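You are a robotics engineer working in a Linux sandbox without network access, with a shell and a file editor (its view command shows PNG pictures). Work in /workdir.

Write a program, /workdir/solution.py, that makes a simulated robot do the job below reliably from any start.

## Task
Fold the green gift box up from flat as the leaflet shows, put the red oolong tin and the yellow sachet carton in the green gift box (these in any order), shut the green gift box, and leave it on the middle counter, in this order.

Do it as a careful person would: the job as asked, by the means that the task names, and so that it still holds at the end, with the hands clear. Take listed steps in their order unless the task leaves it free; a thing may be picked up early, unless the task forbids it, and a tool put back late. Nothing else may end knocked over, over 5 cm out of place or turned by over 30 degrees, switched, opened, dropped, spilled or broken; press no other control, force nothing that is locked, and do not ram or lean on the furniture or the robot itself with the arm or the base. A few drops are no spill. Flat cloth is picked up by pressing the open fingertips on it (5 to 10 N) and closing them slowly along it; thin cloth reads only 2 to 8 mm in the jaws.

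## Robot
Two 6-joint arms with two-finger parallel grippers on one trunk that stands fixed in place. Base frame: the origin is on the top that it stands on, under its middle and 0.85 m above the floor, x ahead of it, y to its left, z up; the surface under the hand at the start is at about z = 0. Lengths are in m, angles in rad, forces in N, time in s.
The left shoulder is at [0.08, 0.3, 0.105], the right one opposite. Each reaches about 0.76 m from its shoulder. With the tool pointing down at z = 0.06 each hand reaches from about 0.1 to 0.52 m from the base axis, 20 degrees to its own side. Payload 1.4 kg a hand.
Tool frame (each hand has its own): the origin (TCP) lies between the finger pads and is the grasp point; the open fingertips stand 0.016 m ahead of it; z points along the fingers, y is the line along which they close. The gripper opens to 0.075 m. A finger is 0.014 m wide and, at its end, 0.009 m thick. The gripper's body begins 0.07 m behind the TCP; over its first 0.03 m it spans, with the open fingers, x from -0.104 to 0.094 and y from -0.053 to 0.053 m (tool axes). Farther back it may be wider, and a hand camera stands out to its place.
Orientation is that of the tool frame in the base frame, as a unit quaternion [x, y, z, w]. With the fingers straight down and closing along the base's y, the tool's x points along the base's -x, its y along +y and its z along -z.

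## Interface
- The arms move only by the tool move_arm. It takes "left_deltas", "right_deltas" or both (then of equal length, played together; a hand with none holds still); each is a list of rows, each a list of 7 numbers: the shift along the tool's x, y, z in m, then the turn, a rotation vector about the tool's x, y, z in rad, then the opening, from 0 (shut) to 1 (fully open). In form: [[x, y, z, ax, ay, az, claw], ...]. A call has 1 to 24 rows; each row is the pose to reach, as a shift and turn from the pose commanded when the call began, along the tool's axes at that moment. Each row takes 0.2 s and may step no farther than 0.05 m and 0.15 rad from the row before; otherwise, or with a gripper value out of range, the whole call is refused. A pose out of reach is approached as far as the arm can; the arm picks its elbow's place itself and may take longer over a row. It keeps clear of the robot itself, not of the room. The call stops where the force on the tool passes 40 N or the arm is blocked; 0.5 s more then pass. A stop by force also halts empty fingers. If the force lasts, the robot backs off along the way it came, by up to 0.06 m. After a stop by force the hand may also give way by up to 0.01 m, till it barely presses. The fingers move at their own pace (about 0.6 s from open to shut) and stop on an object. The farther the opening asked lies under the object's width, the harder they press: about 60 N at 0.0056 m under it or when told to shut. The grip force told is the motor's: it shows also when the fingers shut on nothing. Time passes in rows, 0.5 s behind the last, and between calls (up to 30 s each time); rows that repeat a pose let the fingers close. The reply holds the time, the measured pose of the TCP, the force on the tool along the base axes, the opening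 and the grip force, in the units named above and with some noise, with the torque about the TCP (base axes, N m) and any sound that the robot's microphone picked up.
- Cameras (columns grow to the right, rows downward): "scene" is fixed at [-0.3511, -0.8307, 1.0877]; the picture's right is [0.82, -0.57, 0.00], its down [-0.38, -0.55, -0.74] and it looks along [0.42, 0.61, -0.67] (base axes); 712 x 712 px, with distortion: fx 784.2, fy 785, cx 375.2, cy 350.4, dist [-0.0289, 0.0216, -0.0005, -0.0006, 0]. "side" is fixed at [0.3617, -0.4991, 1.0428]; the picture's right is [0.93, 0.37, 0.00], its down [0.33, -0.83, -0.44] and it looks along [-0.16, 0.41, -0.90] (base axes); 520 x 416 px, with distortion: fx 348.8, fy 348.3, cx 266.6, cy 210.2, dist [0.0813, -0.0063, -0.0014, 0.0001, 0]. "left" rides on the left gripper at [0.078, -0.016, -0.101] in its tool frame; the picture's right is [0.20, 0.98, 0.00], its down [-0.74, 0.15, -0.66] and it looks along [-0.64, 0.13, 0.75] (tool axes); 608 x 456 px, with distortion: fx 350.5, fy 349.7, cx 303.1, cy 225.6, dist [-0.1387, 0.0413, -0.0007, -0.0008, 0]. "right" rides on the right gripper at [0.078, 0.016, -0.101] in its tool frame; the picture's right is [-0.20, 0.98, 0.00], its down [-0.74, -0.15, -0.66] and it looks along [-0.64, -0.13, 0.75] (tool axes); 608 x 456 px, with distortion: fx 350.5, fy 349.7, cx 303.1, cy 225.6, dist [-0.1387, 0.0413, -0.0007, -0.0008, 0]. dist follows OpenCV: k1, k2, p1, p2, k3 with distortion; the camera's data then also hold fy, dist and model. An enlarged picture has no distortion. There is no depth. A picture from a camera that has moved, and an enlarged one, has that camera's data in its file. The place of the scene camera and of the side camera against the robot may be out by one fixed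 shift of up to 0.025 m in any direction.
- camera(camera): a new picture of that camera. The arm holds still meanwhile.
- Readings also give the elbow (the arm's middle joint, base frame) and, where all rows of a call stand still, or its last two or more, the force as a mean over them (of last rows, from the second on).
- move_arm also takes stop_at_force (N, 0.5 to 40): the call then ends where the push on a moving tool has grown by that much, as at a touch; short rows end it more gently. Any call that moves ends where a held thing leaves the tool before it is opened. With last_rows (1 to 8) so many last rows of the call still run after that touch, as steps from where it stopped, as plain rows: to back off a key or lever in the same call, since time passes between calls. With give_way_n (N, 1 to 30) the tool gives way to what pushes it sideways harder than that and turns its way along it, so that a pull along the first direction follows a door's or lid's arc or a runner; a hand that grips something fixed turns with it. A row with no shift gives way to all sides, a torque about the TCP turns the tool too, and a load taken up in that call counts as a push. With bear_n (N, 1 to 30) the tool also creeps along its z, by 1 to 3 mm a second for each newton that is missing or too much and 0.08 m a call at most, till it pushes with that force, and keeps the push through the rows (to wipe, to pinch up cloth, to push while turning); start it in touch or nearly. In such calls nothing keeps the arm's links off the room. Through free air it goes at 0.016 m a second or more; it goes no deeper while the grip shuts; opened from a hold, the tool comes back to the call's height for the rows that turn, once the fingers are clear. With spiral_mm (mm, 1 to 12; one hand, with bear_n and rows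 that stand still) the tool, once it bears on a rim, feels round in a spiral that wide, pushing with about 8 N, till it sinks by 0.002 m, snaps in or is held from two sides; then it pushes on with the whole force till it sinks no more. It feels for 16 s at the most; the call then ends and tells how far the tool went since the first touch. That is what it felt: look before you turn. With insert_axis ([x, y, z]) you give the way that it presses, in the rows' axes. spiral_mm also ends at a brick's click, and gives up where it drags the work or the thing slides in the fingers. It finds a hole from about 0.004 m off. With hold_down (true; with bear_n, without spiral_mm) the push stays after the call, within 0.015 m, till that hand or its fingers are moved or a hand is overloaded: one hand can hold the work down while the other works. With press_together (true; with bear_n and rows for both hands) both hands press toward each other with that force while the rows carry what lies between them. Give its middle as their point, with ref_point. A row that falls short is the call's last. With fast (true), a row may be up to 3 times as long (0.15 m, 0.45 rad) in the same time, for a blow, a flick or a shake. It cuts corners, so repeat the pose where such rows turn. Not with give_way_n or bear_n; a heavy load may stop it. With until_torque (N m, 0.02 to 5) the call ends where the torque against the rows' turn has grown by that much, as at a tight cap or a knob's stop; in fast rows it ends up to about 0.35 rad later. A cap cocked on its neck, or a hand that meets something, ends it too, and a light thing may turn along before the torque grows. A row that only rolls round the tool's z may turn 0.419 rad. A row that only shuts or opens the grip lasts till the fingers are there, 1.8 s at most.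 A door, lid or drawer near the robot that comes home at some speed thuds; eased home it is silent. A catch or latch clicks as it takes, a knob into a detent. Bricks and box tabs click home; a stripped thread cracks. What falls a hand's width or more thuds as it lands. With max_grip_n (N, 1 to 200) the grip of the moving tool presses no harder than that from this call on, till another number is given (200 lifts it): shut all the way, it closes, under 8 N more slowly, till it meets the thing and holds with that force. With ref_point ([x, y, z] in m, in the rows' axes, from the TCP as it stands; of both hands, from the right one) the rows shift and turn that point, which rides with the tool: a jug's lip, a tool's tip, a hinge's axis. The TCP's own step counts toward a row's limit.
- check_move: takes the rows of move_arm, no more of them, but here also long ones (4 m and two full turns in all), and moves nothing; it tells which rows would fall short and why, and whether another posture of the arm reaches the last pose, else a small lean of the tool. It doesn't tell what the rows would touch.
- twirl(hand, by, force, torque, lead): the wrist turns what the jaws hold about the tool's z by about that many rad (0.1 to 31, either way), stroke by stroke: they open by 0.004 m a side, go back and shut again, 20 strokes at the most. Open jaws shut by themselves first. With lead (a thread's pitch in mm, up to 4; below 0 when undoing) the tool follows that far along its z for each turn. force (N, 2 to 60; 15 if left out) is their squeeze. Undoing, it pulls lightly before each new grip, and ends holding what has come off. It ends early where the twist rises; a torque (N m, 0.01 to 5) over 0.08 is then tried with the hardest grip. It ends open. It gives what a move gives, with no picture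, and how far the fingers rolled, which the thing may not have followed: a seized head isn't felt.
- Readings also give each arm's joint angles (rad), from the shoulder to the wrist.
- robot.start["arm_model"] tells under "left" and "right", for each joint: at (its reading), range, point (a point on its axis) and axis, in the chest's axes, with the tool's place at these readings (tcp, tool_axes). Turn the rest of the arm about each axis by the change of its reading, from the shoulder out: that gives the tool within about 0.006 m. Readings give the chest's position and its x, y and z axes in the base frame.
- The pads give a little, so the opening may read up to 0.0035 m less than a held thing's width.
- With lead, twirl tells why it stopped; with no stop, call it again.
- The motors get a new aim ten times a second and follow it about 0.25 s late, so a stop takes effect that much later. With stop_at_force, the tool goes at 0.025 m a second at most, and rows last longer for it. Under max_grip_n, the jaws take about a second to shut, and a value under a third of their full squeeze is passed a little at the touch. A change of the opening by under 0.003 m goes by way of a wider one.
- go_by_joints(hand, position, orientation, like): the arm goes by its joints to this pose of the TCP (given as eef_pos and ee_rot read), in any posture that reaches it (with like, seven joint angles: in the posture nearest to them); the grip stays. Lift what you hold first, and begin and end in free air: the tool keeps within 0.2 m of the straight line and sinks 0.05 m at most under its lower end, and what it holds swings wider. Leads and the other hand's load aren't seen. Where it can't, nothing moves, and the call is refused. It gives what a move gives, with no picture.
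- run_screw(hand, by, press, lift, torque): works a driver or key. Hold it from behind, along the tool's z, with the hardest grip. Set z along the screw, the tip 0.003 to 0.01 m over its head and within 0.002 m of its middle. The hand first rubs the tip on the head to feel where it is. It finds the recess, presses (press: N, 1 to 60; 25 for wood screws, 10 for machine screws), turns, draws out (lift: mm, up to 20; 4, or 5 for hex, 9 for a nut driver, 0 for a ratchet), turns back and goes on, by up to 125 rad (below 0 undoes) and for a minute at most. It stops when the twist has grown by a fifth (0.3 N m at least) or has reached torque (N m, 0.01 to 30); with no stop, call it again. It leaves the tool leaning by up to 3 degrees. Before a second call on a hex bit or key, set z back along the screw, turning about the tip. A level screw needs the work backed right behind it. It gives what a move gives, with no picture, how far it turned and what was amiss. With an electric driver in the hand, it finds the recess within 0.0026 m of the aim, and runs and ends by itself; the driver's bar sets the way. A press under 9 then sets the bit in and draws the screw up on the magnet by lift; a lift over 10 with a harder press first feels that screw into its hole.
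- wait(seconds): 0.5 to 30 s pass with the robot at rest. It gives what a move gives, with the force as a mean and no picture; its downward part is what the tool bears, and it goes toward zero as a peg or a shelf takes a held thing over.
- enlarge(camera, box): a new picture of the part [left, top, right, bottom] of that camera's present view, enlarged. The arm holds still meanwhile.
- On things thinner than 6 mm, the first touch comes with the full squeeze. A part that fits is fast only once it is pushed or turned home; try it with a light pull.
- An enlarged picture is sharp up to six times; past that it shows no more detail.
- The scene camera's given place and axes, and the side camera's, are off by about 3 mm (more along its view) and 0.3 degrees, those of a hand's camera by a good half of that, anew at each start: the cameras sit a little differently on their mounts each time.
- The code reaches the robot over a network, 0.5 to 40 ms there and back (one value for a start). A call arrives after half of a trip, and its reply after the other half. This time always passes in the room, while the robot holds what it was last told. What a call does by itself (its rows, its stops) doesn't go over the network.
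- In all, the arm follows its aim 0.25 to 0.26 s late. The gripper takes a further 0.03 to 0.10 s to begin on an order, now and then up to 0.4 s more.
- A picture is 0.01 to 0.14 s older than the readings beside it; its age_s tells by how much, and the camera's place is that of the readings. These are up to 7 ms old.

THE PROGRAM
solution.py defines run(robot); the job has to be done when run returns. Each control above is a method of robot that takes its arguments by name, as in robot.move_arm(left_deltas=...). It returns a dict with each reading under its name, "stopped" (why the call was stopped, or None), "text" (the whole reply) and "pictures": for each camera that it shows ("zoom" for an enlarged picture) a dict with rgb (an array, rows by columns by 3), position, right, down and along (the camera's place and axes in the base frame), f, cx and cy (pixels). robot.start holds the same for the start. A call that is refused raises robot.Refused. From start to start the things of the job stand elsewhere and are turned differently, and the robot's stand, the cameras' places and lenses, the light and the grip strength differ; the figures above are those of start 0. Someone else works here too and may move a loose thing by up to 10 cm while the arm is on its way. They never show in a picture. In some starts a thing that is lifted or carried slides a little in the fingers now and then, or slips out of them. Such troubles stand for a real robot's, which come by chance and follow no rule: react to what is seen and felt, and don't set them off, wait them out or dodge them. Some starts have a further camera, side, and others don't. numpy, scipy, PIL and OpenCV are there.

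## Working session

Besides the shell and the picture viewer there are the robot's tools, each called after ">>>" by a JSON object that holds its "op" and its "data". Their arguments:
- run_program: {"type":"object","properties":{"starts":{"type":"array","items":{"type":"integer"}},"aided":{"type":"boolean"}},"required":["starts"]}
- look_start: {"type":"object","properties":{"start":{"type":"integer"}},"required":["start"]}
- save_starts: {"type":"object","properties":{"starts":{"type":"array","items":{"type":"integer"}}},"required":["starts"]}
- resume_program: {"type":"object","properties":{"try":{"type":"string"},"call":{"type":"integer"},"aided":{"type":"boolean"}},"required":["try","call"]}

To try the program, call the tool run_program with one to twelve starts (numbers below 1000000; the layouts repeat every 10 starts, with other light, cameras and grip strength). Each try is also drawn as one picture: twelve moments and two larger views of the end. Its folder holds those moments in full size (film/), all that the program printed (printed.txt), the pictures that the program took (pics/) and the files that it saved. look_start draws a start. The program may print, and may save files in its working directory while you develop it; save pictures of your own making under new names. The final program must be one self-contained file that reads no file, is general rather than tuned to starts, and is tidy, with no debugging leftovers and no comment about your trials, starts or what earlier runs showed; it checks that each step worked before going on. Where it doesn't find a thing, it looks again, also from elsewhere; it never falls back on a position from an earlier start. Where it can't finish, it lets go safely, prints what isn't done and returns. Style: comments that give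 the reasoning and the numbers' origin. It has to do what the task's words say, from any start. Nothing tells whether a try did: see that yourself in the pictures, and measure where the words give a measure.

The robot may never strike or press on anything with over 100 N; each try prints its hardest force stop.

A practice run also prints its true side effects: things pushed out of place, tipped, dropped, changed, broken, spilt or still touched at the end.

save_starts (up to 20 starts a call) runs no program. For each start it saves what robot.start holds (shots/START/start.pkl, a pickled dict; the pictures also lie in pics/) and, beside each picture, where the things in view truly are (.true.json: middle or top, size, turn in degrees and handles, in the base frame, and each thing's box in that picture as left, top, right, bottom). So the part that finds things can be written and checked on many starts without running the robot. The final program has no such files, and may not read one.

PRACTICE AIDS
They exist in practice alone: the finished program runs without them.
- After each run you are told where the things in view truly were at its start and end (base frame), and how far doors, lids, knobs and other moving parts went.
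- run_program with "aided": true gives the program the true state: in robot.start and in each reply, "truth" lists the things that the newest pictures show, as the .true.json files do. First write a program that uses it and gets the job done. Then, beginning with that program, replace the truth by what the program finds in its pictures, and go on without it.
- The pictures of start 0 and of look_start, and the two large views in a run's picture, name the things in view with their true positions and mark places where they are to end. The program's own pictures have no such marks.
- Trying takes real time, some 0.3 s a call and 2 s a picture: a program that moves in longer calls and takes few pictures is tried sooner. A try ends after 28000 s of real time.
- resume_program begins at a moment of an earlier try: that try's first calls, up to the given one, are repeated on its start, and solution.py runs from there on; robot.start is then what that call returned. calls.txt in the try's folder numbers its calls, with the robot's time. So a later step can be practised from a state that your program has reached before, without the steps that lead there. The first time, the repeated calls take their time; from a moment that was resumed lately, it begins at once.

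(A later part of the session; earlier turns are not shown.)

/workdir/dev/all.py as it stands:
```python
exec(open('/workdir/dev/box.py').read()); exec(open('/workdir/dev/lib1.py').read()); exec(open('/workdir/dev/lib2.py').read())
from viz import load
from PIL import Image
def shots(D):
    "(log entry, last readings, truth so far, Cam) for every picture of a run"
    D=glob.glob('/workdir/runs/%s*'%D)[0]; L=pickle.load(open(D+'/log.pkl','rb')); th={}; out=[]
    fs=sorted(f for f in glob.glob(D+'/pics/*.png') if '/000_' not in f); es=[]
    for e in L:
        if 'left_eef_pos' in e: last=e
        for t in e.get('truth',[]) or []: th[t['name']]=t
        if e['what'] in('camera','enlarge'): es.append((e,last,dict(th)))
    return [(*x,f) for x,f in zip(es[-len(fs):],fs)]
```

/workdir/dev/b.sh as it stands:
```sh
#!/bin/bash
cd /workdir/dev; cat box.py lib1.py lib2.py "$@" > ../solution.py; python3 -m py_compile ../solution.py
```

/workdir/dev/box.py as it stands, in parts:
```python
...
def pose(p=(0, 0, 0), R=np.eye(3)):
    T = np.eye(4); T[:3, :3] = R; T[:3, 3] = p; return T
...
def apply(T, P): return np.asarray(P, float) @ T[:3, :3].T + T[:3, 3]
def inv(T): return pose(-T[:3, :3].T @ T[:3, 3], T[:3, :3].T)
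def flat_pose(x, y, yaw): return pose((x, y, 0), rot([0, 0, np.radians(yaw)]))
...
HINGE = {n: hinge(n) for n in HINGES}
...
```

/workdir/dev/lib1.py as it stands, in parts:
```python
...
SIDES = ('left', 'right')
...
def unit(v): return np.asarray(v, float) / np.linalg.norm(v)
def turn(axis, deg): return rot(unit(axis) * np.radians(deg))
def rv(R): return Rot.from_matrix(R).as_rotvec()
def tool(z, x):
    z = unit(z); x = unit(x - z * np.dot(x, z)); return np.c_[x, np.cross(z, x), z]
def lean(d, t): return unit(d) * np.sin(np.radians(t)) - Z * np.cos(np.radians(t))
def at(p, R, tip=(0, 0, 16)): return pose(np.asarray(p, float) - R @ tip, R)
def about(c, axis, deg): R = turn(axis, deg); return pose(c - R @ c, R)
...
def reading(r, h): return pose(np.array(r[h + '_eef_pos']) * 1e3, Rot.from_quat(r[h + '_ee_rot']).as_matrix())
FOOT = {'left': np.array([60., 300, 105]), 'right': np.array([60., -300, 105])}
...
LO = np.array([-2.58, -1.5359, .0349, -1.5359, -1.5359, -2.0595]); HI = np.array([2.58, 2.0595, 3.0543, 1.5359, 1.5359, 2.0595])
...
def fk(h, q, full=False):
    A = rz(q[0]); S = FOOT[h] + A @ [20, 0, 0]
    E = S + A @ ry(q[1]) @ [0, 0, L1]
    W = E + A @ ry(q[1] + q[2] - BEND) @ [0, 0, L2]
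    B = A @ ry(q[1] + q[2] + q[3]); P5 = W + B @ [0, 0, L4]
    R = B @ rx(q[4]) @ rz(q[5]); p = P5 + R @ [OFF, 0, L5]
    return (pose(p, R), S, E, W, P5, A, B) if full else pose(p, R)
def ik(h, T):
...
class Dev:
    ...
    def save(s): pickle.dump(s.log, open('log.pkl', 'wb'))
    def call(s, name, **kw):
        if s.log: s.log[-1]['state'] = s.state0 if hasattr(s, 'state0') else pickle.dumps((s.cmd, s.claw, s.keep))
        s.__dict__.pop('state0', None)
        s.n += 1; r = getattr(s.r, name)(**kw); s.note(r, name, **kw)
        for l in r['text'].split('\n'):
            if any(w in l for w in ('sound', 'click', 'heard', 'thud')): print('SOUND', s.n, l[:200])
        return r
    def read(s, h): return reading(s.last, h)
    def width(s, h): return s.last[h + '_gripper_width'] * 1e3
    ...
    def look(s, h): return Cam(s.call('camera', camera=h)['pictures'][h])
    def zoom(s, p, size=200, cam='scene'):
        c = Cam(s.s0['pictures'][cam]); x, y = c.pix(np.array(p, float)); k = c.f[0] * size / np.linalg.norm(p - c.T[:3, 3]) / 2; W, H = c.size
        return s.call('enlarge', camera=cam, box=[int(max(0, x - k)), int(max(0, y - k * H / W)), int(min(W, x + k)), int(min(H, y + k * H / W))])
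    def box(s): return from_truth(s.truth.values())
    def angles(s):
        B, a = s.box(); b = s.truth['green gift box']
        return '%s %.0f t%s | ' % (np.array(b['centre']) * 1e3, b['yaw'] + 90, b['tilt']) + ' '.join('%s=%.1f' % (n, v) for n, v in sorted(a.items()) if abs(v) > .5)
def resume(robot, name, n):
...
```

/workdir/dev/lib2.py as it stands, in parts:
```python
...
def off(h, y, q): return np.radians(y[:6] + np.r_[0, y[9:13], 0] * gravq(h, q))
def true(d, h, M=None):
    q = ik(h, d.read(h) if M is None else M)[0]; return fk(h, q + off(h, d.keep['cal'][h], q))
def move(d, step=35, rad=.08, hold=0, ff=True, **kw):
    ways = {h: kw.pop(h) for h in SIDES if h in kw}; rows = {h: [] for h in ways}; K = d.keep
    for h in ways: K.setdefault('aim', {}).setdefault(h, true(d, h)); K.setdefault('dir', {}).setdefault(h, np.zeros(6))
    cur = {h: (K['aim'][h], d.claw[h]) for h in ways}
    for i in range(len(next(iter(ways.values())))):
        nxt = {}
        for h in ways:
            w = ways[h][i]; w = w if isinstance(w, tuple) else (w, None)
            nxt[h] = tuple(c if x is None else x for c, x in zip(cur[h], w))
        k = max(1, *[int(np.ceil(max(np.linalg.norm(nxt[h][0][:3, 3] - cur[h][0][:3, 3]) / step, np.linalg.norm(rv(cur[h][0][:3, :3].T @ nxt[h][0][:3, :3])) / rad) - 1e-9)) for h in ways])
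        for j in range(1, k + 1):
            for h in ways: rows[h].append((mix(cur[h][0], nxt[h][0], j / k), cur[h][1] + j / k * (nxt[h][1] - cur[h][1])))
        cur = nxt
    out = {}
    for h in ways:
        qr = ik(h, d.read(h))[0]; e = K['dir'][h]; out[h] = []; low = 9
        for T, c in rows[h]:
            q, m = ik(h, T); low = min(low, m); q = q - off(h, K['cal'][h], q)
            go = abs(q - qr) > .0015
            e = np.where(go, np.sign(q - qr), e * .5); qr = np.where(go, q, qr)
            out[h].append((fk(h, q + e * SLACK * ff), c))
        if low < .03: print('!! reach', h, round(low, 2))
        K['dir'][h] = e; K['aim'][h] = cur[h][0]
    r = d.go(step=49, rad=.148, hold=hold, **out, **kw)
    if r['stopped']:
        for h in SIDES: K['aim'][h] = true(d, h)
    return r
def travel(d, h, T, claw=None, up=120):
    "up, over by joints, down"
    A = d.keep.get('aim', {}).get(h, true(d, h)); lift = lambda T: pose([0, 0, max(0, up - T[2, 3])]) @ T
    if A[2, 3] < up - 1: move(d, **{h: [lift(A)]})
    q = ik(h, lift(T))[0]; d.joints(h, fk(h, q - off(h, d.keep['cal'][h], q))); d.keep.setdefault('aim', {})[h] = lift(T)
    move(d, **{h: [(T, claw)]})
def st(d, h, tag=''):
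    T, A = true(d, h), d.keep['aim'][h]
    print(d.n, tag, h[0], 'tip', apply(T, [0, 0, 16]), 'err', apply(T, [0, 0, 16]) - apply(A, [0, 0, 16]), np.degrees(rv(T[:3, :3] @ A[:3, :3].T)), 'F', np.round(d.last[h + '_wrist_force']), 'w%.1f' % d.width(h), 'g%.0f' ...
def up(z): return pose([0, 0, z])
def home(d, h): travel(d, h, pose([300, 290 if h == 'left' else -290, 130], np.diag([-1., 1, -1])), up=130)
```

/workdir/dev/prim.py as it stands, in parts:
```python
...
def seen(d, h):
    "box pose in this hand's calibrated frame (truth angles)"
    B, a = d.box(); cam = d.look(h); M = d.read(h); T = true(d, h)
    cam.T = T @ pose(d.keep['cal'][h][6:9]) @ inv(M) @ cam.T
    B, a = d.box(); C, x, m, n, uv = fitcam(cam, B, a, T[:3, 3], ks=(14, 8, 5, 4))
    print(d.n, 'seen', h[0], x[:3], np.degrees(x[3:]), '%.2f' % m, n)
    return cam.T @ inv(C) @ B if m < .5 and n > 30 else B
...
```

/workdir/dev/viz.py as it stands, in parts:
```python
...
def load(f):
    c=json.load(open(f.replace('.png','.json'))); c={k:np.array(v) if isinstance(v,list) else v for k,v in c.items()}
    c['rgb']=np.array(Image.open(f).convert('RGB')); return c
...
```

View /tmp/m.png

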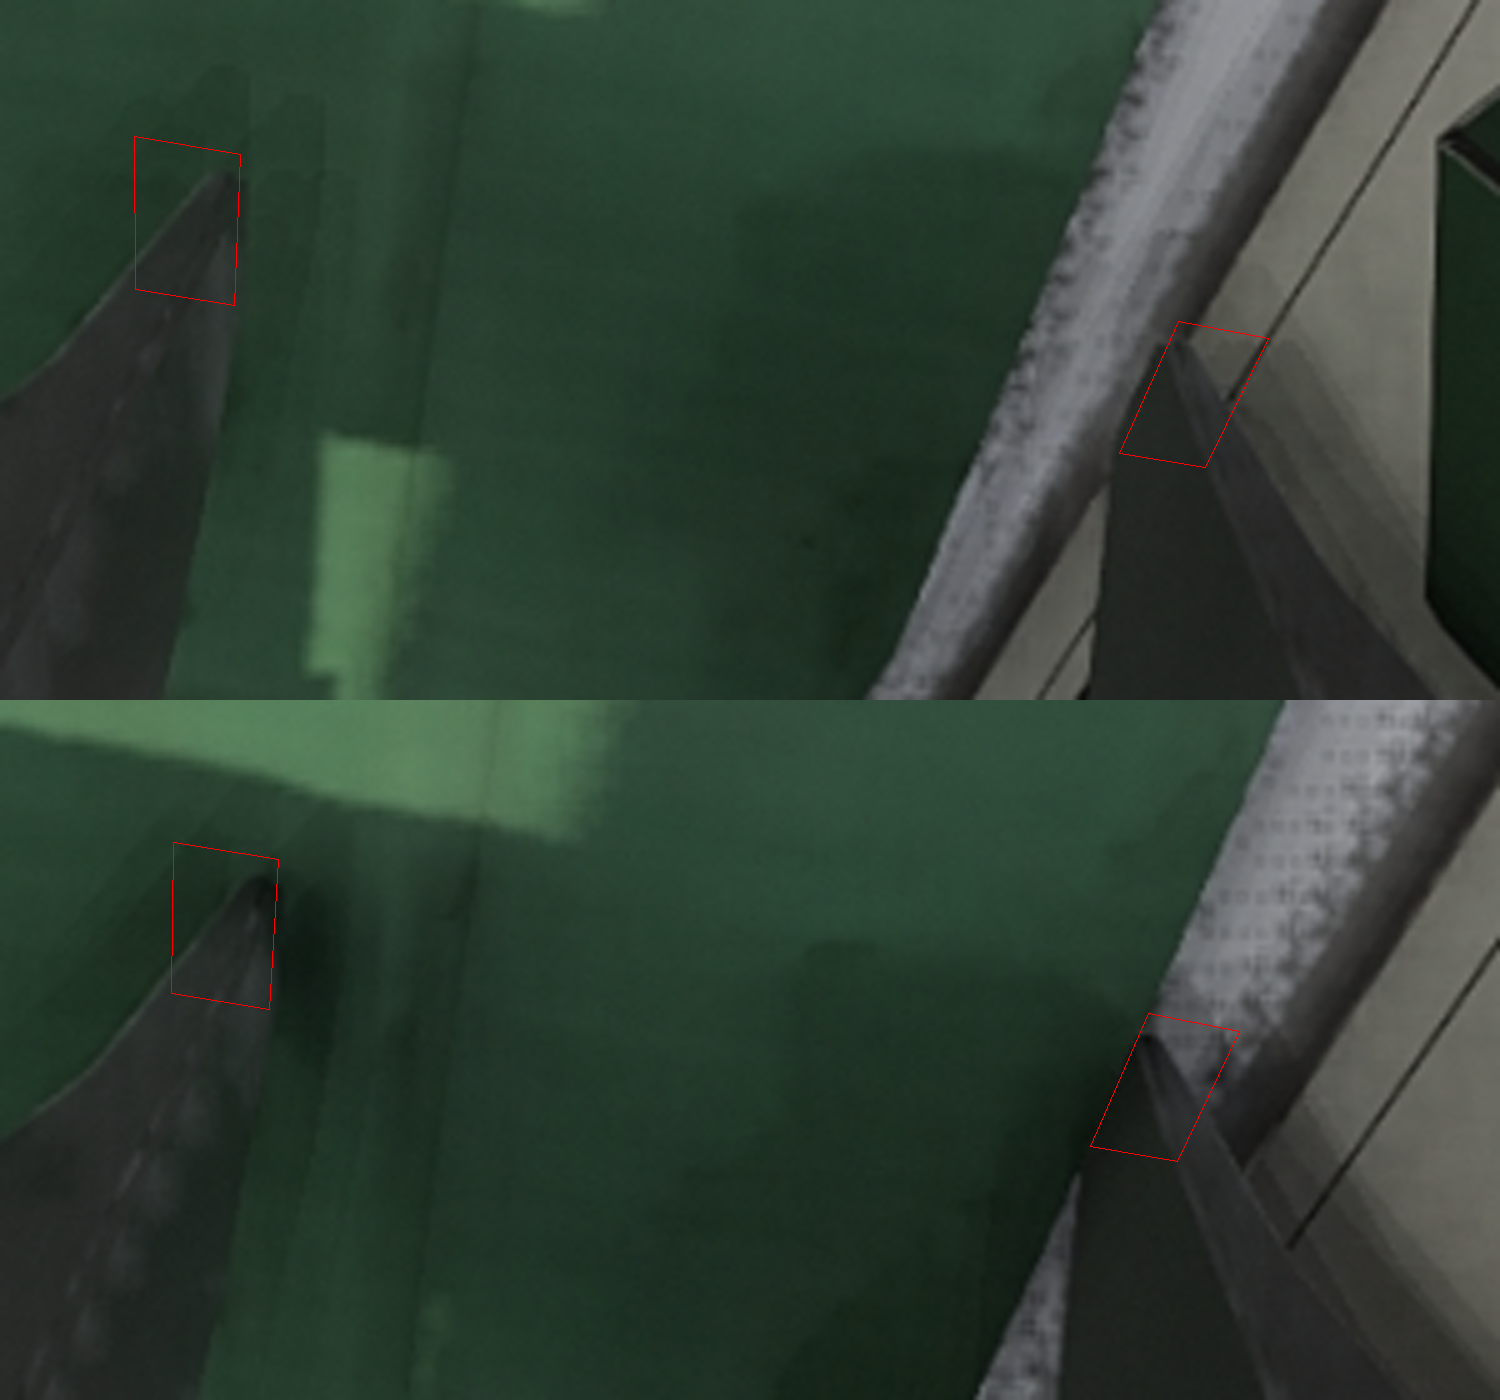

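```bash
cd /workdir/dev && cat > e6.py <<'EOF'
def run(robot):
    d = resume(robot, '014', 11); h = 'left'
    try:
        B, a = d.box(); c, ax, out = HINGE['tuck']; ax = B[:3, :3] @ ax; out = B[:3, :3] @ out
        T0 = d.keep['aim'][h]
        for grip, press in ((10, 2), (20, 4)):
            move(d, step=4, left=[up(-press) @ T0]); st(d, h, 'down')
            move(d, max_grip_n=grip, left=[(None, 0)]); st(d, h, 'shut'); move(d, left=[(None, 0)], hold=2); st(d, h, 'shut')
            piv = apply(T0, [0, -43 * np.sign(T0[:3, 1] @ out), 16])
            for f in (1, 2, 3, 5, 8, 12, 20):
                move(d, rad=.02, left=[up(-press) @ about(piv, ax, f) @ T0]); st(d, h, f); zoomh(d); print(d.angles())
                if d.width(h) < 60: break
            move(d, left=[(up(15) @ d.keep['aim'][h], 1)]); move(d, left=[up(15) @ T0])
            B1 = d.box()[0]; T0 = B1 @ inv(B) @ T0; B = B1; move(d, left=[up(15) @ T0])
    finally:
        d.save()
def zoomh(d): d.call('enlarge', camera='left', box=[320, 140, 440, 230])
EOF
./b.sh prim.py e6.py
```

```text
(no output)
```

>>> {"op": "resume_program", "data": {"try": "014_start3", "call": 11, "aided": true}}

```text
start 3: the program ran to its end; ended at 30 s after 26 calls; force stops 0; side effects: none; picture: runs/015_start3/film.png
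truly, at the start (base frame, m): green gift box middle [0.133, 0.041, 0.002], turned -84.0 degrees; red oolong tin middle [0.328, 0.323, 0.009], turned -174.0 degrees; green gift box inside top [0.137, 0.041, 0.003], turned -84.0 degrees; yellow sachet carton middle [0.315, -0.208, 0.009], turned -25.0 degrees; middle counter top [0.23, 0.02, 0.0], turned -90.0 degrees; gift box leaflet middle [0.498, 0.119, 0.133], turned -90.0 degrees; green gift box left lid wing middle [0.284, 0.152, 0.002], turned to 0.0 degrees (shut 90.0, open 0.0); green gift box tuck flap middle [0.371, 0.067, 0.002], turned to -0.0 degrees (shut 90.0, open 0.0); green gift box left back ear middle [0.202, 0.152, 0.002], turned to 0.0 degrees (shut 90.0, open 0.0); green gift box lid middle [0.294, 0.059, 0.002], turned to -0.0 degrees (shut 90.0, open 0.0); green gift box right lid wing middle [0.305, -0.035, 0.002], turned to 0.0 degrees (shut 90.0, open 0.0); green gift box right inner wall middle [0.153, -0.139, 0.002], turned to -0.0 degrees (shut 90.0, open 0.0); green gift box left inner wall middle [0.113, 0.221, 0.002], turned to -0.0 degrees (shut 90.0, open 0.0); green gift box right back ear middle [0.224, -0.052, 0.002], turned to 0.0 degrees (shut 90.0, open 0.0); green gift box left wall top middle [0.117, 0.188, 0.002], turned to -0.0 degrees (shut 90.0, open 0.0); green gift box back wall middle [0.215, 0.05, 0.002], turned to -0.0 degrees (shut 90.0, open 0.0)
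truly, at the end (base frame, m): green gift box middle [0.118, 0.037, 0.002], turned -84.0 degrees; red oolong tin middle [0.328, 0.323, 0.009], turned -174.0 degrees; green gift box inside top [0.122, 0.038, 0.003], turned -84.0 degrees; yellow sachet carton middle [0.315, -0.208, 0.009], turned -25.0 degrees; middle counter top [0.23, 0.02, 0.0], turned -90.0 degrees; green gift box tuck flap middle [0.356, 0.06, 0.002], turned to 1.4 degrees (shut 90.0, open 0.0); green gift box lid middle [0.28, 0.053, 0.002], turned to 0.0 degrees (shut 90.0, open 0.0); green gift box right lid wing middle [0.289, -0.041, 0.002], turned to 0.4 degrees (shut 90.0, open 0.0); green gift box left lid wing middle [0.27, 0.147, 0.002], turned to 0.2 degrees (shut 90.0, open 0.0); green gift box back wall middle [0.2, 0.045, 0.002], turned to -0.0 degrees (shut 90.0, open 0.0); gift box leaflet middle [0.504, 0.119, 0.133], turned -90.0 degrees; green gift box right back ear middle [0.208, -0.057, 0.002], turned to 0.0 degrees (shut 90.0, open 0.0); green gift box left back ear middle [0.188, 0.147, 0.002], turned to 0.3 degrees (shut 90.0, open 0.0); green gift box right outer wall middle [0.129, -0.076, 0.002], turned to 0.0 degrees (shut 90.0, open 0.0); green gift box left outer wall middle [0.107, 0.151, 0.002], turned to 0.1 degrees (shut 90.0, open 0.0); green gift box right wall top middle [0.132, -0.11, 0.002], turned to -0.0 degrees (shut 90.0, open 0.0)
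truly, parts that move: green gift box left lid wing turns from 90 (shut) to 0 (open) degrees: 0 at the start, 0 to 0.2 on the way, 0.2 at the end; green gift box tuck flap turns from 90 (shut) to 0 (open) degrees: -0 at the start, -0 to 10.3 on the way, 1.4 at the end; green gift box left back ear turns from 90 (shut) to 0 (open) degrees: 0 at the start, 0 to 0.3 on the way, 0.3 at the end; green gift box lid turns from 90 (shut) to 0 (open) degrees: -0 at the start, -0.1 to -0 on the way, 0 at the end; green gift box right lid wing turns from 90 (shut) to 0 (open) degrees: 0 at the start, 0 to 0.4 on the way, 0.4 at the end; green gift box right inner wall turns from 90 (shut) to 0 (open) degrees: -0 at the start, -0 to -0 on the way, -0 at the end; green gift box left inner wall turns from 90 (shut) to 0 (open) degrees: -0 at the start, -0 to -0 on the way, -0 at the end; green gift box right back ear turns from 90 (shut) to 0 (open) degrees: 0 at the start, 0 to 0 on the way, 0 at the end
12 down l tip [352.1  57.2  -1.9] err [1.1 1.6 4. ] [0.2 0.1 0.3] F [ 5. -4. 12.] w75.3 g0
13 shut l tip [349.4  55.5  -1.8] err [-1.6 -0.   4. ] [ 0.2 -0.1 -0.1] F [ 6. -2. 15.] w68.8 g11
14 shut l tip [351.1  57.3  -1.9] err [0.1 1.8 3.9] [-0.2  0.1  0.2] F [ 4. -4. 14.] w68.8 g11
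15 1 l tip [350.   56.   -0.8] err [-1.1  0.5  4.3] [ 0.3 -0.3 -0.1] F [ 5. -2. 11.] w68.6 g10
[123.  37.   2.] 6 t0 | tuck=2.0
17 2 l tip [350.2  56.3  -0.3] err [-0.9  0.8  4.1] [ 0.1 -0.1 -0.1] F [ 5. -3. 12.] w68.6 g10
[123.  37.   2.] 6 t0 | tuck=3.0
19 3 l tip [349.7  56.2   0.5] err [-1.4  0.7  4.1] [ 0.2 -0.3 -0.1] F [ 6. -2. 12.] w68.5 g9
[123.  37.   2.] 6 t0 | tuck=4.5
21 5 l tip [349.7  56.4   2. ] err [-1.3  0.8  4.1] [ 0.2 -0.3 -0.1] F [ 6. -2. 11.] w68.4 g8
[123.  37.   2.] 6 t0 | tuck=7.0
23 8 l tip [349.3  56.3   3.8] err [-1.6  0.8  3.7] [ 0.1  0.2 -0.1] F [ 4. -3.  9.] w68.1 g8
[123.  37.   2.] 6 t0 | tuck=10.3
25 12 l tip [346.1  57.4   5.9] err [-4.4  1.9  2.8] [0.4 0.3 0. ] F [ 1. -2.  8.] w51.4 g1
[125.  37.   2.] 6 t0 | 
30 down l tip [351.9  56.8  -2.4] err [-1.1  1.2  5.5] [-0.1 -0.   0.1] F [ 4. -5. 17.] w74.6 g0
31 shut l tip [353.7  57.2  -2.2] err [0.7 1.6 5.7] [ 0.2 -0.4  0.2] F [ 2. -2. 15.] w66.4 g12
32 shut l tip [355.2  56.4  -2.2] err [2.2 0.9 5.6] [-0.  -0.8 -0.2] F [-1.  1. 17.] w60.5 g14
33 1 l tip [355.7  56.3  -1.5] err [2.7 0.8 5.6] [ 0.1 -1.3 -0.2] F [ 5. -2. 20.] w58.5 g16
[124.  37.   2.] 6 t0 | tuck=3.5
```

```bash
cd /workdir/dev && cat >> prim.py <<'EOF'
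def hold(d, h, uv, R, claw=1, press=3, B=None):
    B = d.box()[0] if B is None else B
    T = at(apply(B, [*uv, 3]), R); low = min(apply(T, [x, y * (37.5 * claw + 8), 16])[2] for x in (-7, 7) for y in (-1, 1)); T = up(3 - low) @ T
    travel(d, h, up(12) @ T, claw); move(d, step=4, **{h: [up(-press) @ T]}); st(d, h, 'hold')
def slide2(d, h, to, spot=(40, 0), press=1):
    R = tool(-Z, [-.3, 1 if h == 'left' else -1, 0]); B = d.box()[0]; hold(d, h, spot, R, press=press); G = inv(B) @ d.keep['aim'][h]
    T0 = true(d, h); want = to @ inv(B) @ T0; move(d, step=10, rad=.03, **{h: [to @ G]})
    for i in range(3):
        st(d, h, 'slid'); T = true(d, h); e = apply(want, [0, 0, 16]) - apply(T, [0, 0, 16]); e[2] = 0; a = rv(want[:3, :3] @ T[:3, :3].T)[2]
        if np.linalg.norm(e) < 2 and abs(a) < .02: break
        A = d.keep['aim'][h]; move(d, step=5, rad=.03, **{h: [pose(e) @ about(A[:3, 3], Z, np.degrees(a)) @ A]})
    A = true(d, h); move(d, **{h: [A, up(40) @ A]})
EOF
cat > e7.py <<'EOF'
def run(robot):
    d = Dev(robot); d.keep['cal'] = pickle.load(open('/workdir/dev/cal.pkl', 'rb'))[3]
    try:
        slide2(d, 'left', flat_pose(95, 60, 0)); seen(d, 'left'); print(d.angles())
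        B = d.box()[0]; U, V = B[:3, 0], B[:3, 1]
        hold(d, 'left', (125, 25), tool(lean(U, 15), V), claw=0, press=4)
        h = 'right'; R = tool(lean(U, 2), -V); tip = [0, -8 * np.sign(R[:, 1] @ U), 16]
        travel(d, h, at(apply(B, [272, -15, 20]), R, tip), 0); B = seen(d, h)
        P = lambda u, z: at(apply(B, [u, -15, z]), R, tip)
        move(d, step=4, right=[P(271, -1)]); st(d, h, 'down'); move(d, step=4, right=[P(266 - 20, -1)]); st(d, h, 'pre'); st(d, 'left')
        for th in (3, 6, 10, 15, 20, 30, 45, 60):
            c, s = np.cos(np.radians(th)), np.sin(np.radians(th))
            move(d, step=4, right=[P(212.1 + 54 * c - 20, 54 * s - 1)]); st(d, h, th); d.call('enlarge', camera='left', box=[100, 20, 500, 320]); print(d.angles())
        st(d, 'left')
    finally:
        d.save()
EOF
./b.sh prim.py e7.py
```

```text
(no output)
```

>>> {"op": "run_program", "data": {"starts": [3], "aided": true}}

```text
start 3: the program crashed; ended at 15 s after 14 calls; force stops 1, the hardest at 40 N; side effects: gift box lid is still touched; picture: runs/016_start3/film.png
truly, at the start (base frame, m): green gift box middle [0.133, 0.041, 0.002], turned -84.0 degrees; red oolong tin middle [0.328, 0.323, 0.009], turned -174.0 degrees; green gift box inside top [0.137, 0.041, 0.003], turned -84.0 degrees; yellow sachet carton middle [0.315, -0.208, 0.009], turned -25.0 degrees; middle counter top [0.23, 0.02, 0.0], turned -90.0 degrees; gift box leaflet middle [0.498, 0.119, 0.133], turned -90.0 degrees; green gift box left lid wing middle [0.284, 0.152, 0.002], turned to 0.0 degrees (shut 90.0, open 0.0); green gift box tuck flap middle [0.371, 0.067, 0.002], turned to -0.0 degrees (shut 90.0, open 0.0); green gift box left back ear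 middle [0.202, 0.152, 0.002], turned to 0.0 degrees (shut 90.0, open 0.0); green gift box lid middle [0.294, 0.059, 0.002], turned to -0.0 degrees (shut 90.0, open 0.0); green gift box right lid wing middle [0.305, -0.035, 0.002], turned to 0.0 degrees (shut 90.0, open 0.0); green gift box right inner wall middle [0.153, -0.139, 0.002], turned to -0.0 degrees (shut 90.0, open 0.0); green gift box left inner wall middle [0.113, 0.221, 0.002], turned to -0.0 degrees (shut 90.0, open 0.0); green gift box right back ear middle [0.224, -0.052, 0.002], turned to 0.0 degrees (shut 90.0, open 0.0); green gift box left wall top middle [0.117, 0.188, 0.002], turned to -0.0 degrees (shut 90.0, open 0.0); green gift box back wall middle [0.215, 0.05, 0.002], turned to -0.0 degrees (shut 90.0, open 0.0)
truly, at the end (base frame, m): green gift box middle [0.105, 0.049, 0.002], turned -85.0 degrees; red oolong tin middle [0.328, 0.323, 0.009], turned -174.0 degrees; green gift box inside top [0.109, 0.049, 0.003], turned -85.0 degrees; yellow sachet carton middle [0.315, -0.208, 0.009], turned -25.0 degrees; middle counter top [0.23, 0.02, 0.0], turned -90.0 degrees; green gift box back wall middle [0.187, 0.056, 0.002], turned to 0.0 degrees (shut 90.0, open 0.0); green gift box lid middle [0.267, 0.064, 0.002], turned to 0.1 degrees (shut 90.0, open 0.0); green gift box left lid wing middle [0.258, 0.158, 0.002], turned to 0.2 degrees (shut 90.0, open 0.0); green gift box left back ear middle [0.176, 0.158, 0.002], turned to 0.1 degrees (shut 90.0, open 0.0); green gift box tuck flap middle [0.343, 0.071, 0.002], turned to -0.0 degrees (shut 90.0, open 0.0); green gift box right lid wing middle [0.276, -0.03, 0.002], turned to 0.1 degrees (shut 90.0, open 0.0); green gift box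 right back ear middle [0.195, -0.046, 0.002], turned to 0.2 degrees (shut 90.0, open 0.0); green gift box left outer wall middle [0.095, 0.163, 0.002], turned to 0.0 degrees (shut 90.0, open 0.0); green gift box left wall top middle [0.092, 0.196, 0.002], turned to -0.0 degrees (shut 90.0, open 0.0); green gift box right outer wall middle [0.115, -0.065, 0.002], turned to 0.2 degrees (shut 90.0, open 0.0); green gift box left inner wall middle [0.089, 0.229, 0.002], turned to 0.0 degrees (shut 90.0, open 0.0)
truly, parts that move: green gift box left lid wing turns from 90 (shut) to 0 (open) degrees: 0 at the start, 0 to 0.2 on the way, 0.2 at the end; green gift box tuck flap turns from 90 (shut) to 0 (open) degrees: -0 at the start, -0 to -0 on the way, -0 at the end; green gift box left back ear turns from 90 (shut) to 0 (open) degrees: 0 at the start, 0 to 0.1 on the way, 0.1 at the end; green gift box lid turns from 90 (shut) to 0 (open) degrees: -0 at the start, -0.1 to 0.1 on the way, 0.1 at the end; green gift box right lid wing turns from 90 (shut) to 0 (open) degrees: 0 at the start, 0 to 0.1 on the way, 0.1 at the end; green gift box right inner wall turns from 90 (shut) to 0 (open) degrees: -0 at the start, -0 to -0 on the way, -0 at the end; green gift box left inner wall turns from 90 (shut) to 0 (open) degrees: -0 at the start, -0 to -0 on the way, 0 at the end; green gift box right back ear turns from 90 (shut) to 0 (open) degrees: 0 at the start, 0 to 0.2 on the way, 0.2 at the end
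3 hold l tip [173.2  44.9   3.2] err [ 0.4 -0.3  1.2] [-0.3 -0.   0.1] F [ 1. -2. 13.] w75.3 g0
4 slid l tip [155.5  45.5   5.9] err [ 20.5 -14.5   3.9] [-3.6 -5.7 -0.5] F [10. -3. 19.] w74.0 g0
STOP 5 stopped in row 5 (left hand): the force on the tool passed its limit at 40 N (the readings are from after the stop); the commanded
5 slid l tip [146.4  44.2   8.1] err [0. 0. 0.] [0. 0. 0.] F [1. 0. 8.] w74.8 g0
6 slid l tip [143.3  47.7   9.9] err [  7.9 -12.1   1.8] [-2.7 -2.6 -0.6] F [ 6. -5. 11.] w74.6 g0
9 seen l [ 0.4 -5.1 -2.1] [-0.  -0.6  0.1] 0.19 154
[105.  49.   2.] 5 t0 | 
13 hold l tip [227.8  84.4   3.2] err [ 0.4 -0.4  2.1] [-0.2 -0.6 -0.1] F [-2. -3. 17.] w0.1 g37
Traceback (most recent call last):
  File "solution.py", line 339, in run
    travel(d, h, at(apply(B, [272, -15, 20]), R, tip), 0); B = seen(d, h)
    ~~~~~~^^^^^^^^^^^^^^^^^^^^^^^^^^^^^^^^^^^^^^^^^^^^^^^
  File "solution.py", line 282, in travel
    q = ik(h, lift(T))[0]; d.joints(h, fk(h, q - off(h, d.keep['cal'][h], q))); d.keep.setdefault('aim', {})[h] = lift(T)
                           ~~~~~~~~^^^^^^^^^^^^^^^^^^^^^^^^^^^^^^^^^^^^^^^^^^^
  File "solution.py", line 200, in joints
    return s.call('go_by_joints', hand=h, position=(T[:3, 3] / 1e3).tolist(), orientation=Rot.from_matrix(T[:3, :3]).as_quat().tolist())
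           ~~~~~~^^^^^^^^^^^^^^^^^^^^^^^^^^^^^^^^^^^^^^^^^^^^^^^^^^^^^^^^^^^^^^^^^^^^^^^^^^^^^^^^^^^^^^^^^^^^^^^^^^^^^^^^^^^^^^^^^^^^^^^
  File "solution.py", line 189, in call
    s.n += 1; r = getattr(s.r, name)(**kw); s.note(r, name, **kw)
                  ~~~~~~~~~~~~~~~~~~^^^^^^
Refused: it found no way there; nothing moved
```

```bash
cd /workdir/dev && python3 - <<'EOF'
s=open('lib2.py').read()
a=s.index('def travel'); b=s.index('def st(')
s=s[:a]+'''def lifted(h, T, z):
    for k in range(12):
        for zz in (z,):
            U = pose([0, 0, max(0, zz - T[2, 3])]) @ T; rad = unit((U[:3, 3] - FOOT[h]) * [1, 1, 0])
            U[:3, :3] = turn(np.cross(rad, Z), 4 * k) @ U[:3, :3]
            if ik(h, U)[1] > .06: return U
    return U
def travel(d, h, T, claw=None, up=100):
    "up, over by joints, down"
    A = d.keep.get('aim', {}).get(h, true(d, h)); a, b = lifted(h, A, up), lifted(h, T, up); qa, qb = ik(h, a)[0], ik(h, b)[0]
    n = int(np.ceil(max(np.linalg.norm(a[:3, 3] - b[:3, 3]) / 33, np.linalg.norm(rv(a[:3, :3].T @ b[:3, :3])) / .075))) + 1; mid = []
    for f in np.linspace(0, 1, n)[1:]:
        M = fk(h, qa + f * (qb - qa)); M[2, 3] = a[2, 3] + f * (b[2, 3] - a[2, 3]); mid.append((M, claw))
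    return move(d, **{h: [a] + mid + [(T, claw)]})
'''+s[b:]
open('lib2.py','w').write(s)
s=open('lib1.py').read()
s=s.replace("""            if any(w in l for w in ('sound', 'click', 'heard', 'thud')): print('SOUND', s.n, l[:200])""","""            if any(w in l for w in ('sound', 'click', 'heard', 'thud', 'short', 'clear')): print('NOTE', s.n, l[:250])""")
open('lib1.py','w').write(s)
EOF
cat > e7.py <<'EOF'
def run(robot):
    d = resume(robot, '016', 13)
    try:
        B = d.box()[0]; U, V = B[:3, 0], B[:3, 1]
        h = 'right'; R = tool(lean(U, 2), -V); tip = [0, -8 * np.sign(R[:, 1] @ U), 16]
        travel(d, h, at(apply(B, [272, -25, 20]), R, tip), 0); st(d, h); B = seen(d, h)
        P = lambda u, z: at(apply(B, [u, -25, z]), R, tip)
        move(d, step=4, right=[P(271, -1)]); st(d, h, 'down'); move(d, step=4, right=[P(266 - 20, -1)]); st(d, h, 'pre'); st(d, 'left')
        for th in (3, 6, 10, 15, 20, 30, 45, 60):
            c, s = np.cos(np.radians(th)), np.sin(np.radians(th))
            move(d, step=4, right=[P(212.1 + 54 * c - 20, 54 * s - 1)]); st(d, h, th); d.zoom(apply(B, [230, 0, 20]), 200); print(d.angles())
        st(d, 'left')
    finally:
        d.save()
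EOF
./b.sh prim.py e7.py
```

```text
(no output)
```

>>> {"op": "resume_program", "data": {"try": "016_start3", "call": 13, "aided": true}}

```text
start 3: the program ran to its end; ended at 34 s after 21 calls; force stops 1, the hardest at 40 N; side effects: gift box lid is still touched; picture: runs/017_start3/film.png
truly, at the start (base frame, m): green gift box middle [0.133, 0.041, 0.002], turned -84.0 degrees; red oolong tin middle [0.328, 0.323, 0.009], turned -174.0 degrees; green gift box inside top [0.137, 0.041, 0.003], turned -84.0 degrees; yellow sachet carton middle [0.315, -0.208, 0.009], turned -25.0 degrees; middle counter top [0.23, 0.02, 0.0], turned -90.0 degrees; gift box leaflet middle [0.498, 0.119, 0.133], turned -90.0 degrees; green gift box left lid wing middle [0.284, 0.152, 0.002], turned to 0.0 degrees (shut 90.0, open 0.0); green gift box tuck flap middle [0.371, 0.067, 0.002], turned to -0.0 degrees (shut 90.0, open 0.0); green gift box left back ear middle [0.202, 0.152, 0.002], turned to 0.0 degrees (shut 90.0, open 0.0); green gift box lid middle [0.294, 0.059, 0.002], turned to -0.0 degrees (shut 90.0, open 0.0); green gift box right lid wing middle [0.305, -0.035, 0.002], turned to 0.0 degrees (shut 90.0, open 0.0); green gift box right inner wall middle [0.153, -0.139, 0.002], turned to -0.0 degrees (shut 90.0, open 0.0); green gift box left inner wall middle [0.113, 0.221, 0.002], turned to -0.0 degrees (shut 90.0, open 0.0); green gift box right back ear middle [0.224, -0.052, 0.002], turned to 0.0 degrees (shut 90.0, open 0.0); green gift box left wall top middle [0.117, 0.188, 0.002], turned to -0.0 degrees (shut 90.0, open 0.0); green gift box back wall middle [0.215, 0.05, 0.002], turned to -0.0 degrees (shut 90.0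, open 0.0)
truly, at the end (base frame, m): green gift box middle [0.105, 0.049, 0.002], turned -85.0 degrees; red oolong tin middle [0.328, 0.323, 0.009], turned -174.0 degrees; green gift box inside top [0.109, 0.049, 0.003], turned -85.0 degrees; yellow sachet carton middle [0.315, -0.208, 0.009], turned -25.0 degrees; middle counter top [0.23, 0.02, 0.0], turned -90.0 degrees; green gift box back wall middle [0.187, 0.057, 0.002], turned to -0.0 degrees (shut 90.0, open 0.0); green gift box lid middle [0.267, 0.064, 0.002], turned to 0.1 degrees (shut 90.0, open 0.0); green gift box tuck flap middle [0.343, 0.071, 0.002], turned to -0.0 degrees (shut 90.0, open 0.0); green gift box left lid wing middle [0.259, 0.158, 0.002], turned to 0.2 degrees (shut 90.0, open 0.0); green gift box left back ear middle [0.176, 0.158, 0.002], turned to 0.1 degrees (shut 90.0, open 0.0); green gift box right lid wing middle [0.276, -0.03, 0.002], turned to 0.1 degrees (shut 90.0, open 0.0); green gift box right back ear middle [0.195, -0.046, 0.002], turned to 0.2 degrees (shut 90.0, open 0.0); green gift box left outer wall middle [0.095, 0.163, 0.002], turned to 0.0 degrees (shut 90.0, open 0.0); green gift box left wall top middle [0.092, 0.196, 0.002], turned to -0.0 degrees (shut 90.0, open 0.0); gift box leaflet middle [0.499, 0.124, 0.133], turned -89.0 degrees; green gift box right outer wall middle [0.116, -0.064, 0.002], turned to 0.2 degrees (shut 90.0, open 0.0)
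truly, parts that move: green gift box left lid wing turns from 90 (shut) to 0 (open) degrees: 0 at the start, 0 to 0.2 on the way, 0.2 at the end; green gift box tuck flap turns from 90 (shut) to 0 (open) degrees: -0 at the start, -0 to -0 on the way, -0 at the end; green gift box left back ear turns from 90 (shut) to 0 (open) degrees: 0 at the start, 0 to 0.1 on the way, 0.1 at the end; green gift box lid turns from 90 (shut) to 0 (open) degrees: -0 at the start, -0.1 to 0.1 on the way, 0.1 at the end; green gift box right lid wing turns from 90 (shut) to 0 (open) degrees: 0 at the start, 0 to 0.1 on the way, 0.1 at the end; green gift box right inner wall turns from 90 (shut) to 0 (open) degrees: -0 at the start, -0 to -0 on the way, -0 at the end; green gift box left inner wall turns from 90 (shut) to 0 (open) degrees: -0 at the start, -0 to -0 on the way, 0 at the end; green gift box right back ear turns from 90 (shut) to 0 (open) degrees: 0 at the start, 0 to 0.2 on the way, 0.2 at the end
NOTE 15 right hand out of reach, approached as far as the arm can: row 2 (row 2: joint 4 at its end (1 is at the shoulder); short by 0.009 m and 0.035 rad)
15  r tip [383.1  40.2  33.7] err [-3.  -8.3 13.5] [ 0.4 -0.5 -0.3] F [-4. -4.  1.] w0.1 g35
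16 seen r [ -1.2 -10.8   9.6] [-0.1 -0.8 -0.3] 0.19 126
17 down r tip [385.9  62.2  -0.5] err [0.5 2.8 9.7] [ 1.8 -1.5  0.3] F [-1. -3.  2.] w0.1 g35
18 pre r tip [359.6  58.8  -3.2] err [-0.9  1.8  6.7] [ 1.7 -1.6  0.2] F [ 8. 10.  1.] w0.1 g35
18  l tip [228.1  84.5   3. ] err [ 0.7 -0.3  1.9] [-0.2 -0.7 -0.1] F [-3. -2. 17.] w0.0 g36
19 3 r tip [360.8  53.8   2. ] err [ 0.2 -3.2  9.1] [ 0.9 -0.8 -0.2] F [-5. -7. -2.] w0.1 g36
[105.  49.   2.] 5 t0 | 
21 6 r tip [356.8  55.4   4.1] err [-3.6 -1.6  8.3] [ 0.7 -0.6  0.2] F [-1. -1. -1.] w0.1 g36
[105.  49.   2.] 5 t0 | 
23 10 r tip [359.2  51.7   6.1] err [-0.7 -5.2  6.6] [ 0.6 -0.2 -0.2] F [-1. -2. -1.] w0.1 g35
[105.  49.   2.] 5 t0 | 
25 15 r tip [355.7  53.9  13. ] err [-3.3 -2.9  8.9] [ 0.6 -0.9  0.2] F [6. 9. 1.] w0.1 g36
[105.  49.   2.] 5 t0 | 
27 20 r tip [356.6  52.5  16.9] err [-1.  -4.2  8.2] [ 0.7 -0.6 -0.3] F [-1.  1. -3.] w0.1 g36
[105.  49.   2.] 5 t0 | 
29 30 r tip [348.8  54.7  25.3] err [-5.  -1.6  8.1] [ 0.8 -0.8  0.2] F [8. 8. 0.] w0.1 g36
[105.  49.   2.] 5 t0 | 
31 45 r tip [339.2  50.9  34.7] err [-6.2 -4.6  6.2] [ 0.5 -0.5  0.2] F [ 8. 10.  2.] w0.1 g36
[105.  49.   2.] 5 t0 | 
33 60 r tip [331.3  53.6  43.8] err [-3.1 -0.8  6.6] [ 1.1 -0.9  0.1] F [7. 9. 2.] w0.1 g36
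[105.  49.   2.] 5 t0 | 
34  l tip [228.2  84.6   3. ] err [ 0.8 -0.2  1.9] [-0.2 -0.7 -0.1] F [-4. -1. 17.] w0.0 g37
```

```bash
cd /workdir/dev && python3 - <<'EOF'
from all import *
L=pickle.load(open('../runs/017_start3/log.pkl','rb'))
for e in L:
    if e['n'] in (5,14,15): print(e['n'],[l for l in e['text'].split('\n') if not l.startswith(('left_','right_','chest'))], len(e['kw'].get('right_deltas',[])),[k for k in e if not k.startswith(('left_','right_'))])
for e in L:
    if e['n'] in (4,5,6,13,14,15,17):
        c=pickle.loads(e['state'])[0]['right']; M=reading(e,'right'); print(e['n'],M[:3,3]-c[:3,3],np.degrees(ik('right',c)[0]),np.degrees(ik('right',M)[0]))
EOF
```

```text
5 ['time_s: 7.1', "left joints allow a turn about the tool's z of: [1.92, -2.269]", 'stops so far: 1, the hardest at 40 N', 'stopped in row 5 (left hand): the force on the tool passed its limit at 40 N (the readings are from after the stop); the commanded pose is now the measured one'] 0 ['stopped', 'text', 'time_s', "left joints allow a turn about the tool's z of", 'chest position', 'chest axes', 'stops so far', 'stopped in row 5 (left hand)', 'truth', 'what', 'n', 'kw', 'state', 'pics']
14 ['time_s: 20.6', "right joints allow a turn about the tool's z of: [0.0, -1.222]", 'stops so far: 1, the hardest at 40 N'] 24 ['stopped', 'text', 'time_s', "right joints allow a turn about the tool's z of", 'chest position', 'chest axes', 'stops so far', 'truth', 'what', 'n', 'kw', 'state', 'pics']
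15 ['time_s: 21.7', 'right hand out of reach, approached as far as the arm can: row 2 (row 2: joint 4 at its end (1 is at the shoulder); short by 0.009 m and 0.035 rad)', "right joints allow a turn about the tool's z of: [0.0, -1.222]", 'stops so far: 1, the hardest at 40 N'] 2 ['stopped', 'text', 'time_s', 'right hand out of reach, approached as far as the arm can', "right joints allow a turn about the tool's z of", 'chest position', 'chest axes', 'stops so far', 'truth', 'what', 'n', 'kw', 'state', 'pics']
4 [0.  0.1 0. ] [ 0.2 25.  72.5 82.  -0.5  0.6] [ 0.2 25.  72.5 82.  -0.5  0.6]
5 [0. 0. 0.] [ 0.2 25.  72.5 82.  -0.5  0.6] [ 0.2 25.  72.5 82.  -0.5  0.6]
6 [0. 0. 0.] [ 0.2 25.  72.5 82.  -0.5  0.6] [ 0.2 25.  72.5 82.  -0.5  0.6]
13 [ 0.  -0.1  0. ] [ 0.2 25.  72.5 82.  -0.5  0.6] [ 0.2 24.8 72.7 81.9 -0.5  0.6]
14 [-0.4  0.2  0.8] [ 50.4  51.4  33.4  88.7   3.4 -48.6] [ 50.2  49.9  35.9  86.9   3.  -47.7]
15 [-1.5 -3.7 12.1] [ 49.5  62.4  27.2  91.6   1.8 -48.7] [ 49.5  57.   34.6  87.9   2.4 -48.3]
17 [ 0.1 -2.9 12.4] [ 51.   64.6  30.3  84.1   2.3 -46.9] [ 50.8  60.3  35.7  81.6   2.4 -47.5]
```

```bash
cd /workdir/dev && python3 - <<'EOF'
s=open('lib1.py').read()
s=s.replace("""            if r['stopped']:
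                print('STOP'""","""            for h in ways:
                if h + ' hand out of reach' in r['text']: s.cmd[h] = s.read(h)
            if r['stopped']:
                print('STOP'""")
open('lib1.py','w').write(s)
s=open('lib2.py').read()
s=s.replace("q, m = ik(h, T); low = min(low, m); q = q - off(h, K['cal'][h], q)","q, m = ik(h, T); q = q - off(h, K['cal'][h], q); low = min(low, m, (HI - q).min(), (q - LO).min())")
s=s.replace("if ik(h, U)[1] > .06: return U","if ik(h, U)[1] > .12: return U")
open('lib2.py','w').write(s)
EOF
cat > e5.py <<'EOF'
def run(robot):
    d = Dev(robot); B, _ = d.box(); rng = np.random.default_rng(int(B[0, 3])); d.keep['cal'] = {h: np.zeros(13) for h in SIDES}
    try:
        c = apply(B, [70, 0, 0])
        for h, sg in (('left', 1), ('right', -1)):
            Ts = []
            while len(Ts) < 24:
                p = np.array([rng.uniform(130, 360), rng.uniform(-200, 280), rng.uniform(35, 190)])
                a, b = rng.uniform(0, 6.28, 2); R = tool(lean([np.cos(a), np.sin(a), 0], rng.uniform(0, 65)), np.array([np.cos(b), np.sin(b), 0]))
                T = at(p, R); q, m = ik(h, T)
                pts = apply(T, [[95, 0, -100], [-100, 40, -70], [-100, -40, -70], [-44, 0, -220], [0, 45, 16], [0, -45, 16]])
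                if m < .08 or pts[:, 2].min() < 35 or (pts[:, 0] - .4 * pts[:, 2]).max() > 345 or np.hypot(pts[:, 0], pts[:, 1]).min() < 130 or (pts[:, 1] * sg).min() < -170: continue
                if np.hypot(*(pts - FOOT[h])[:, :2].T).min() < 130: continue
                eye = apply(T, [78, 0, -101]); ax = R @ [-.64, 0, .75]; hit = eye - ax * eye[2] / ax[2]
                if ax[2] > -.45 or np.linalg.norm(hit - c) > 150: continue
                Ts.append((q[5], T))
            for _, T in sorted(Ts, key=lambda x: x[0]):
                travel(d, h, T, up=130); d.look(h)
            home(d, h)
    finally:
        d.save()
EOF
./b.sh e5.py
```

```text
(no output)
```

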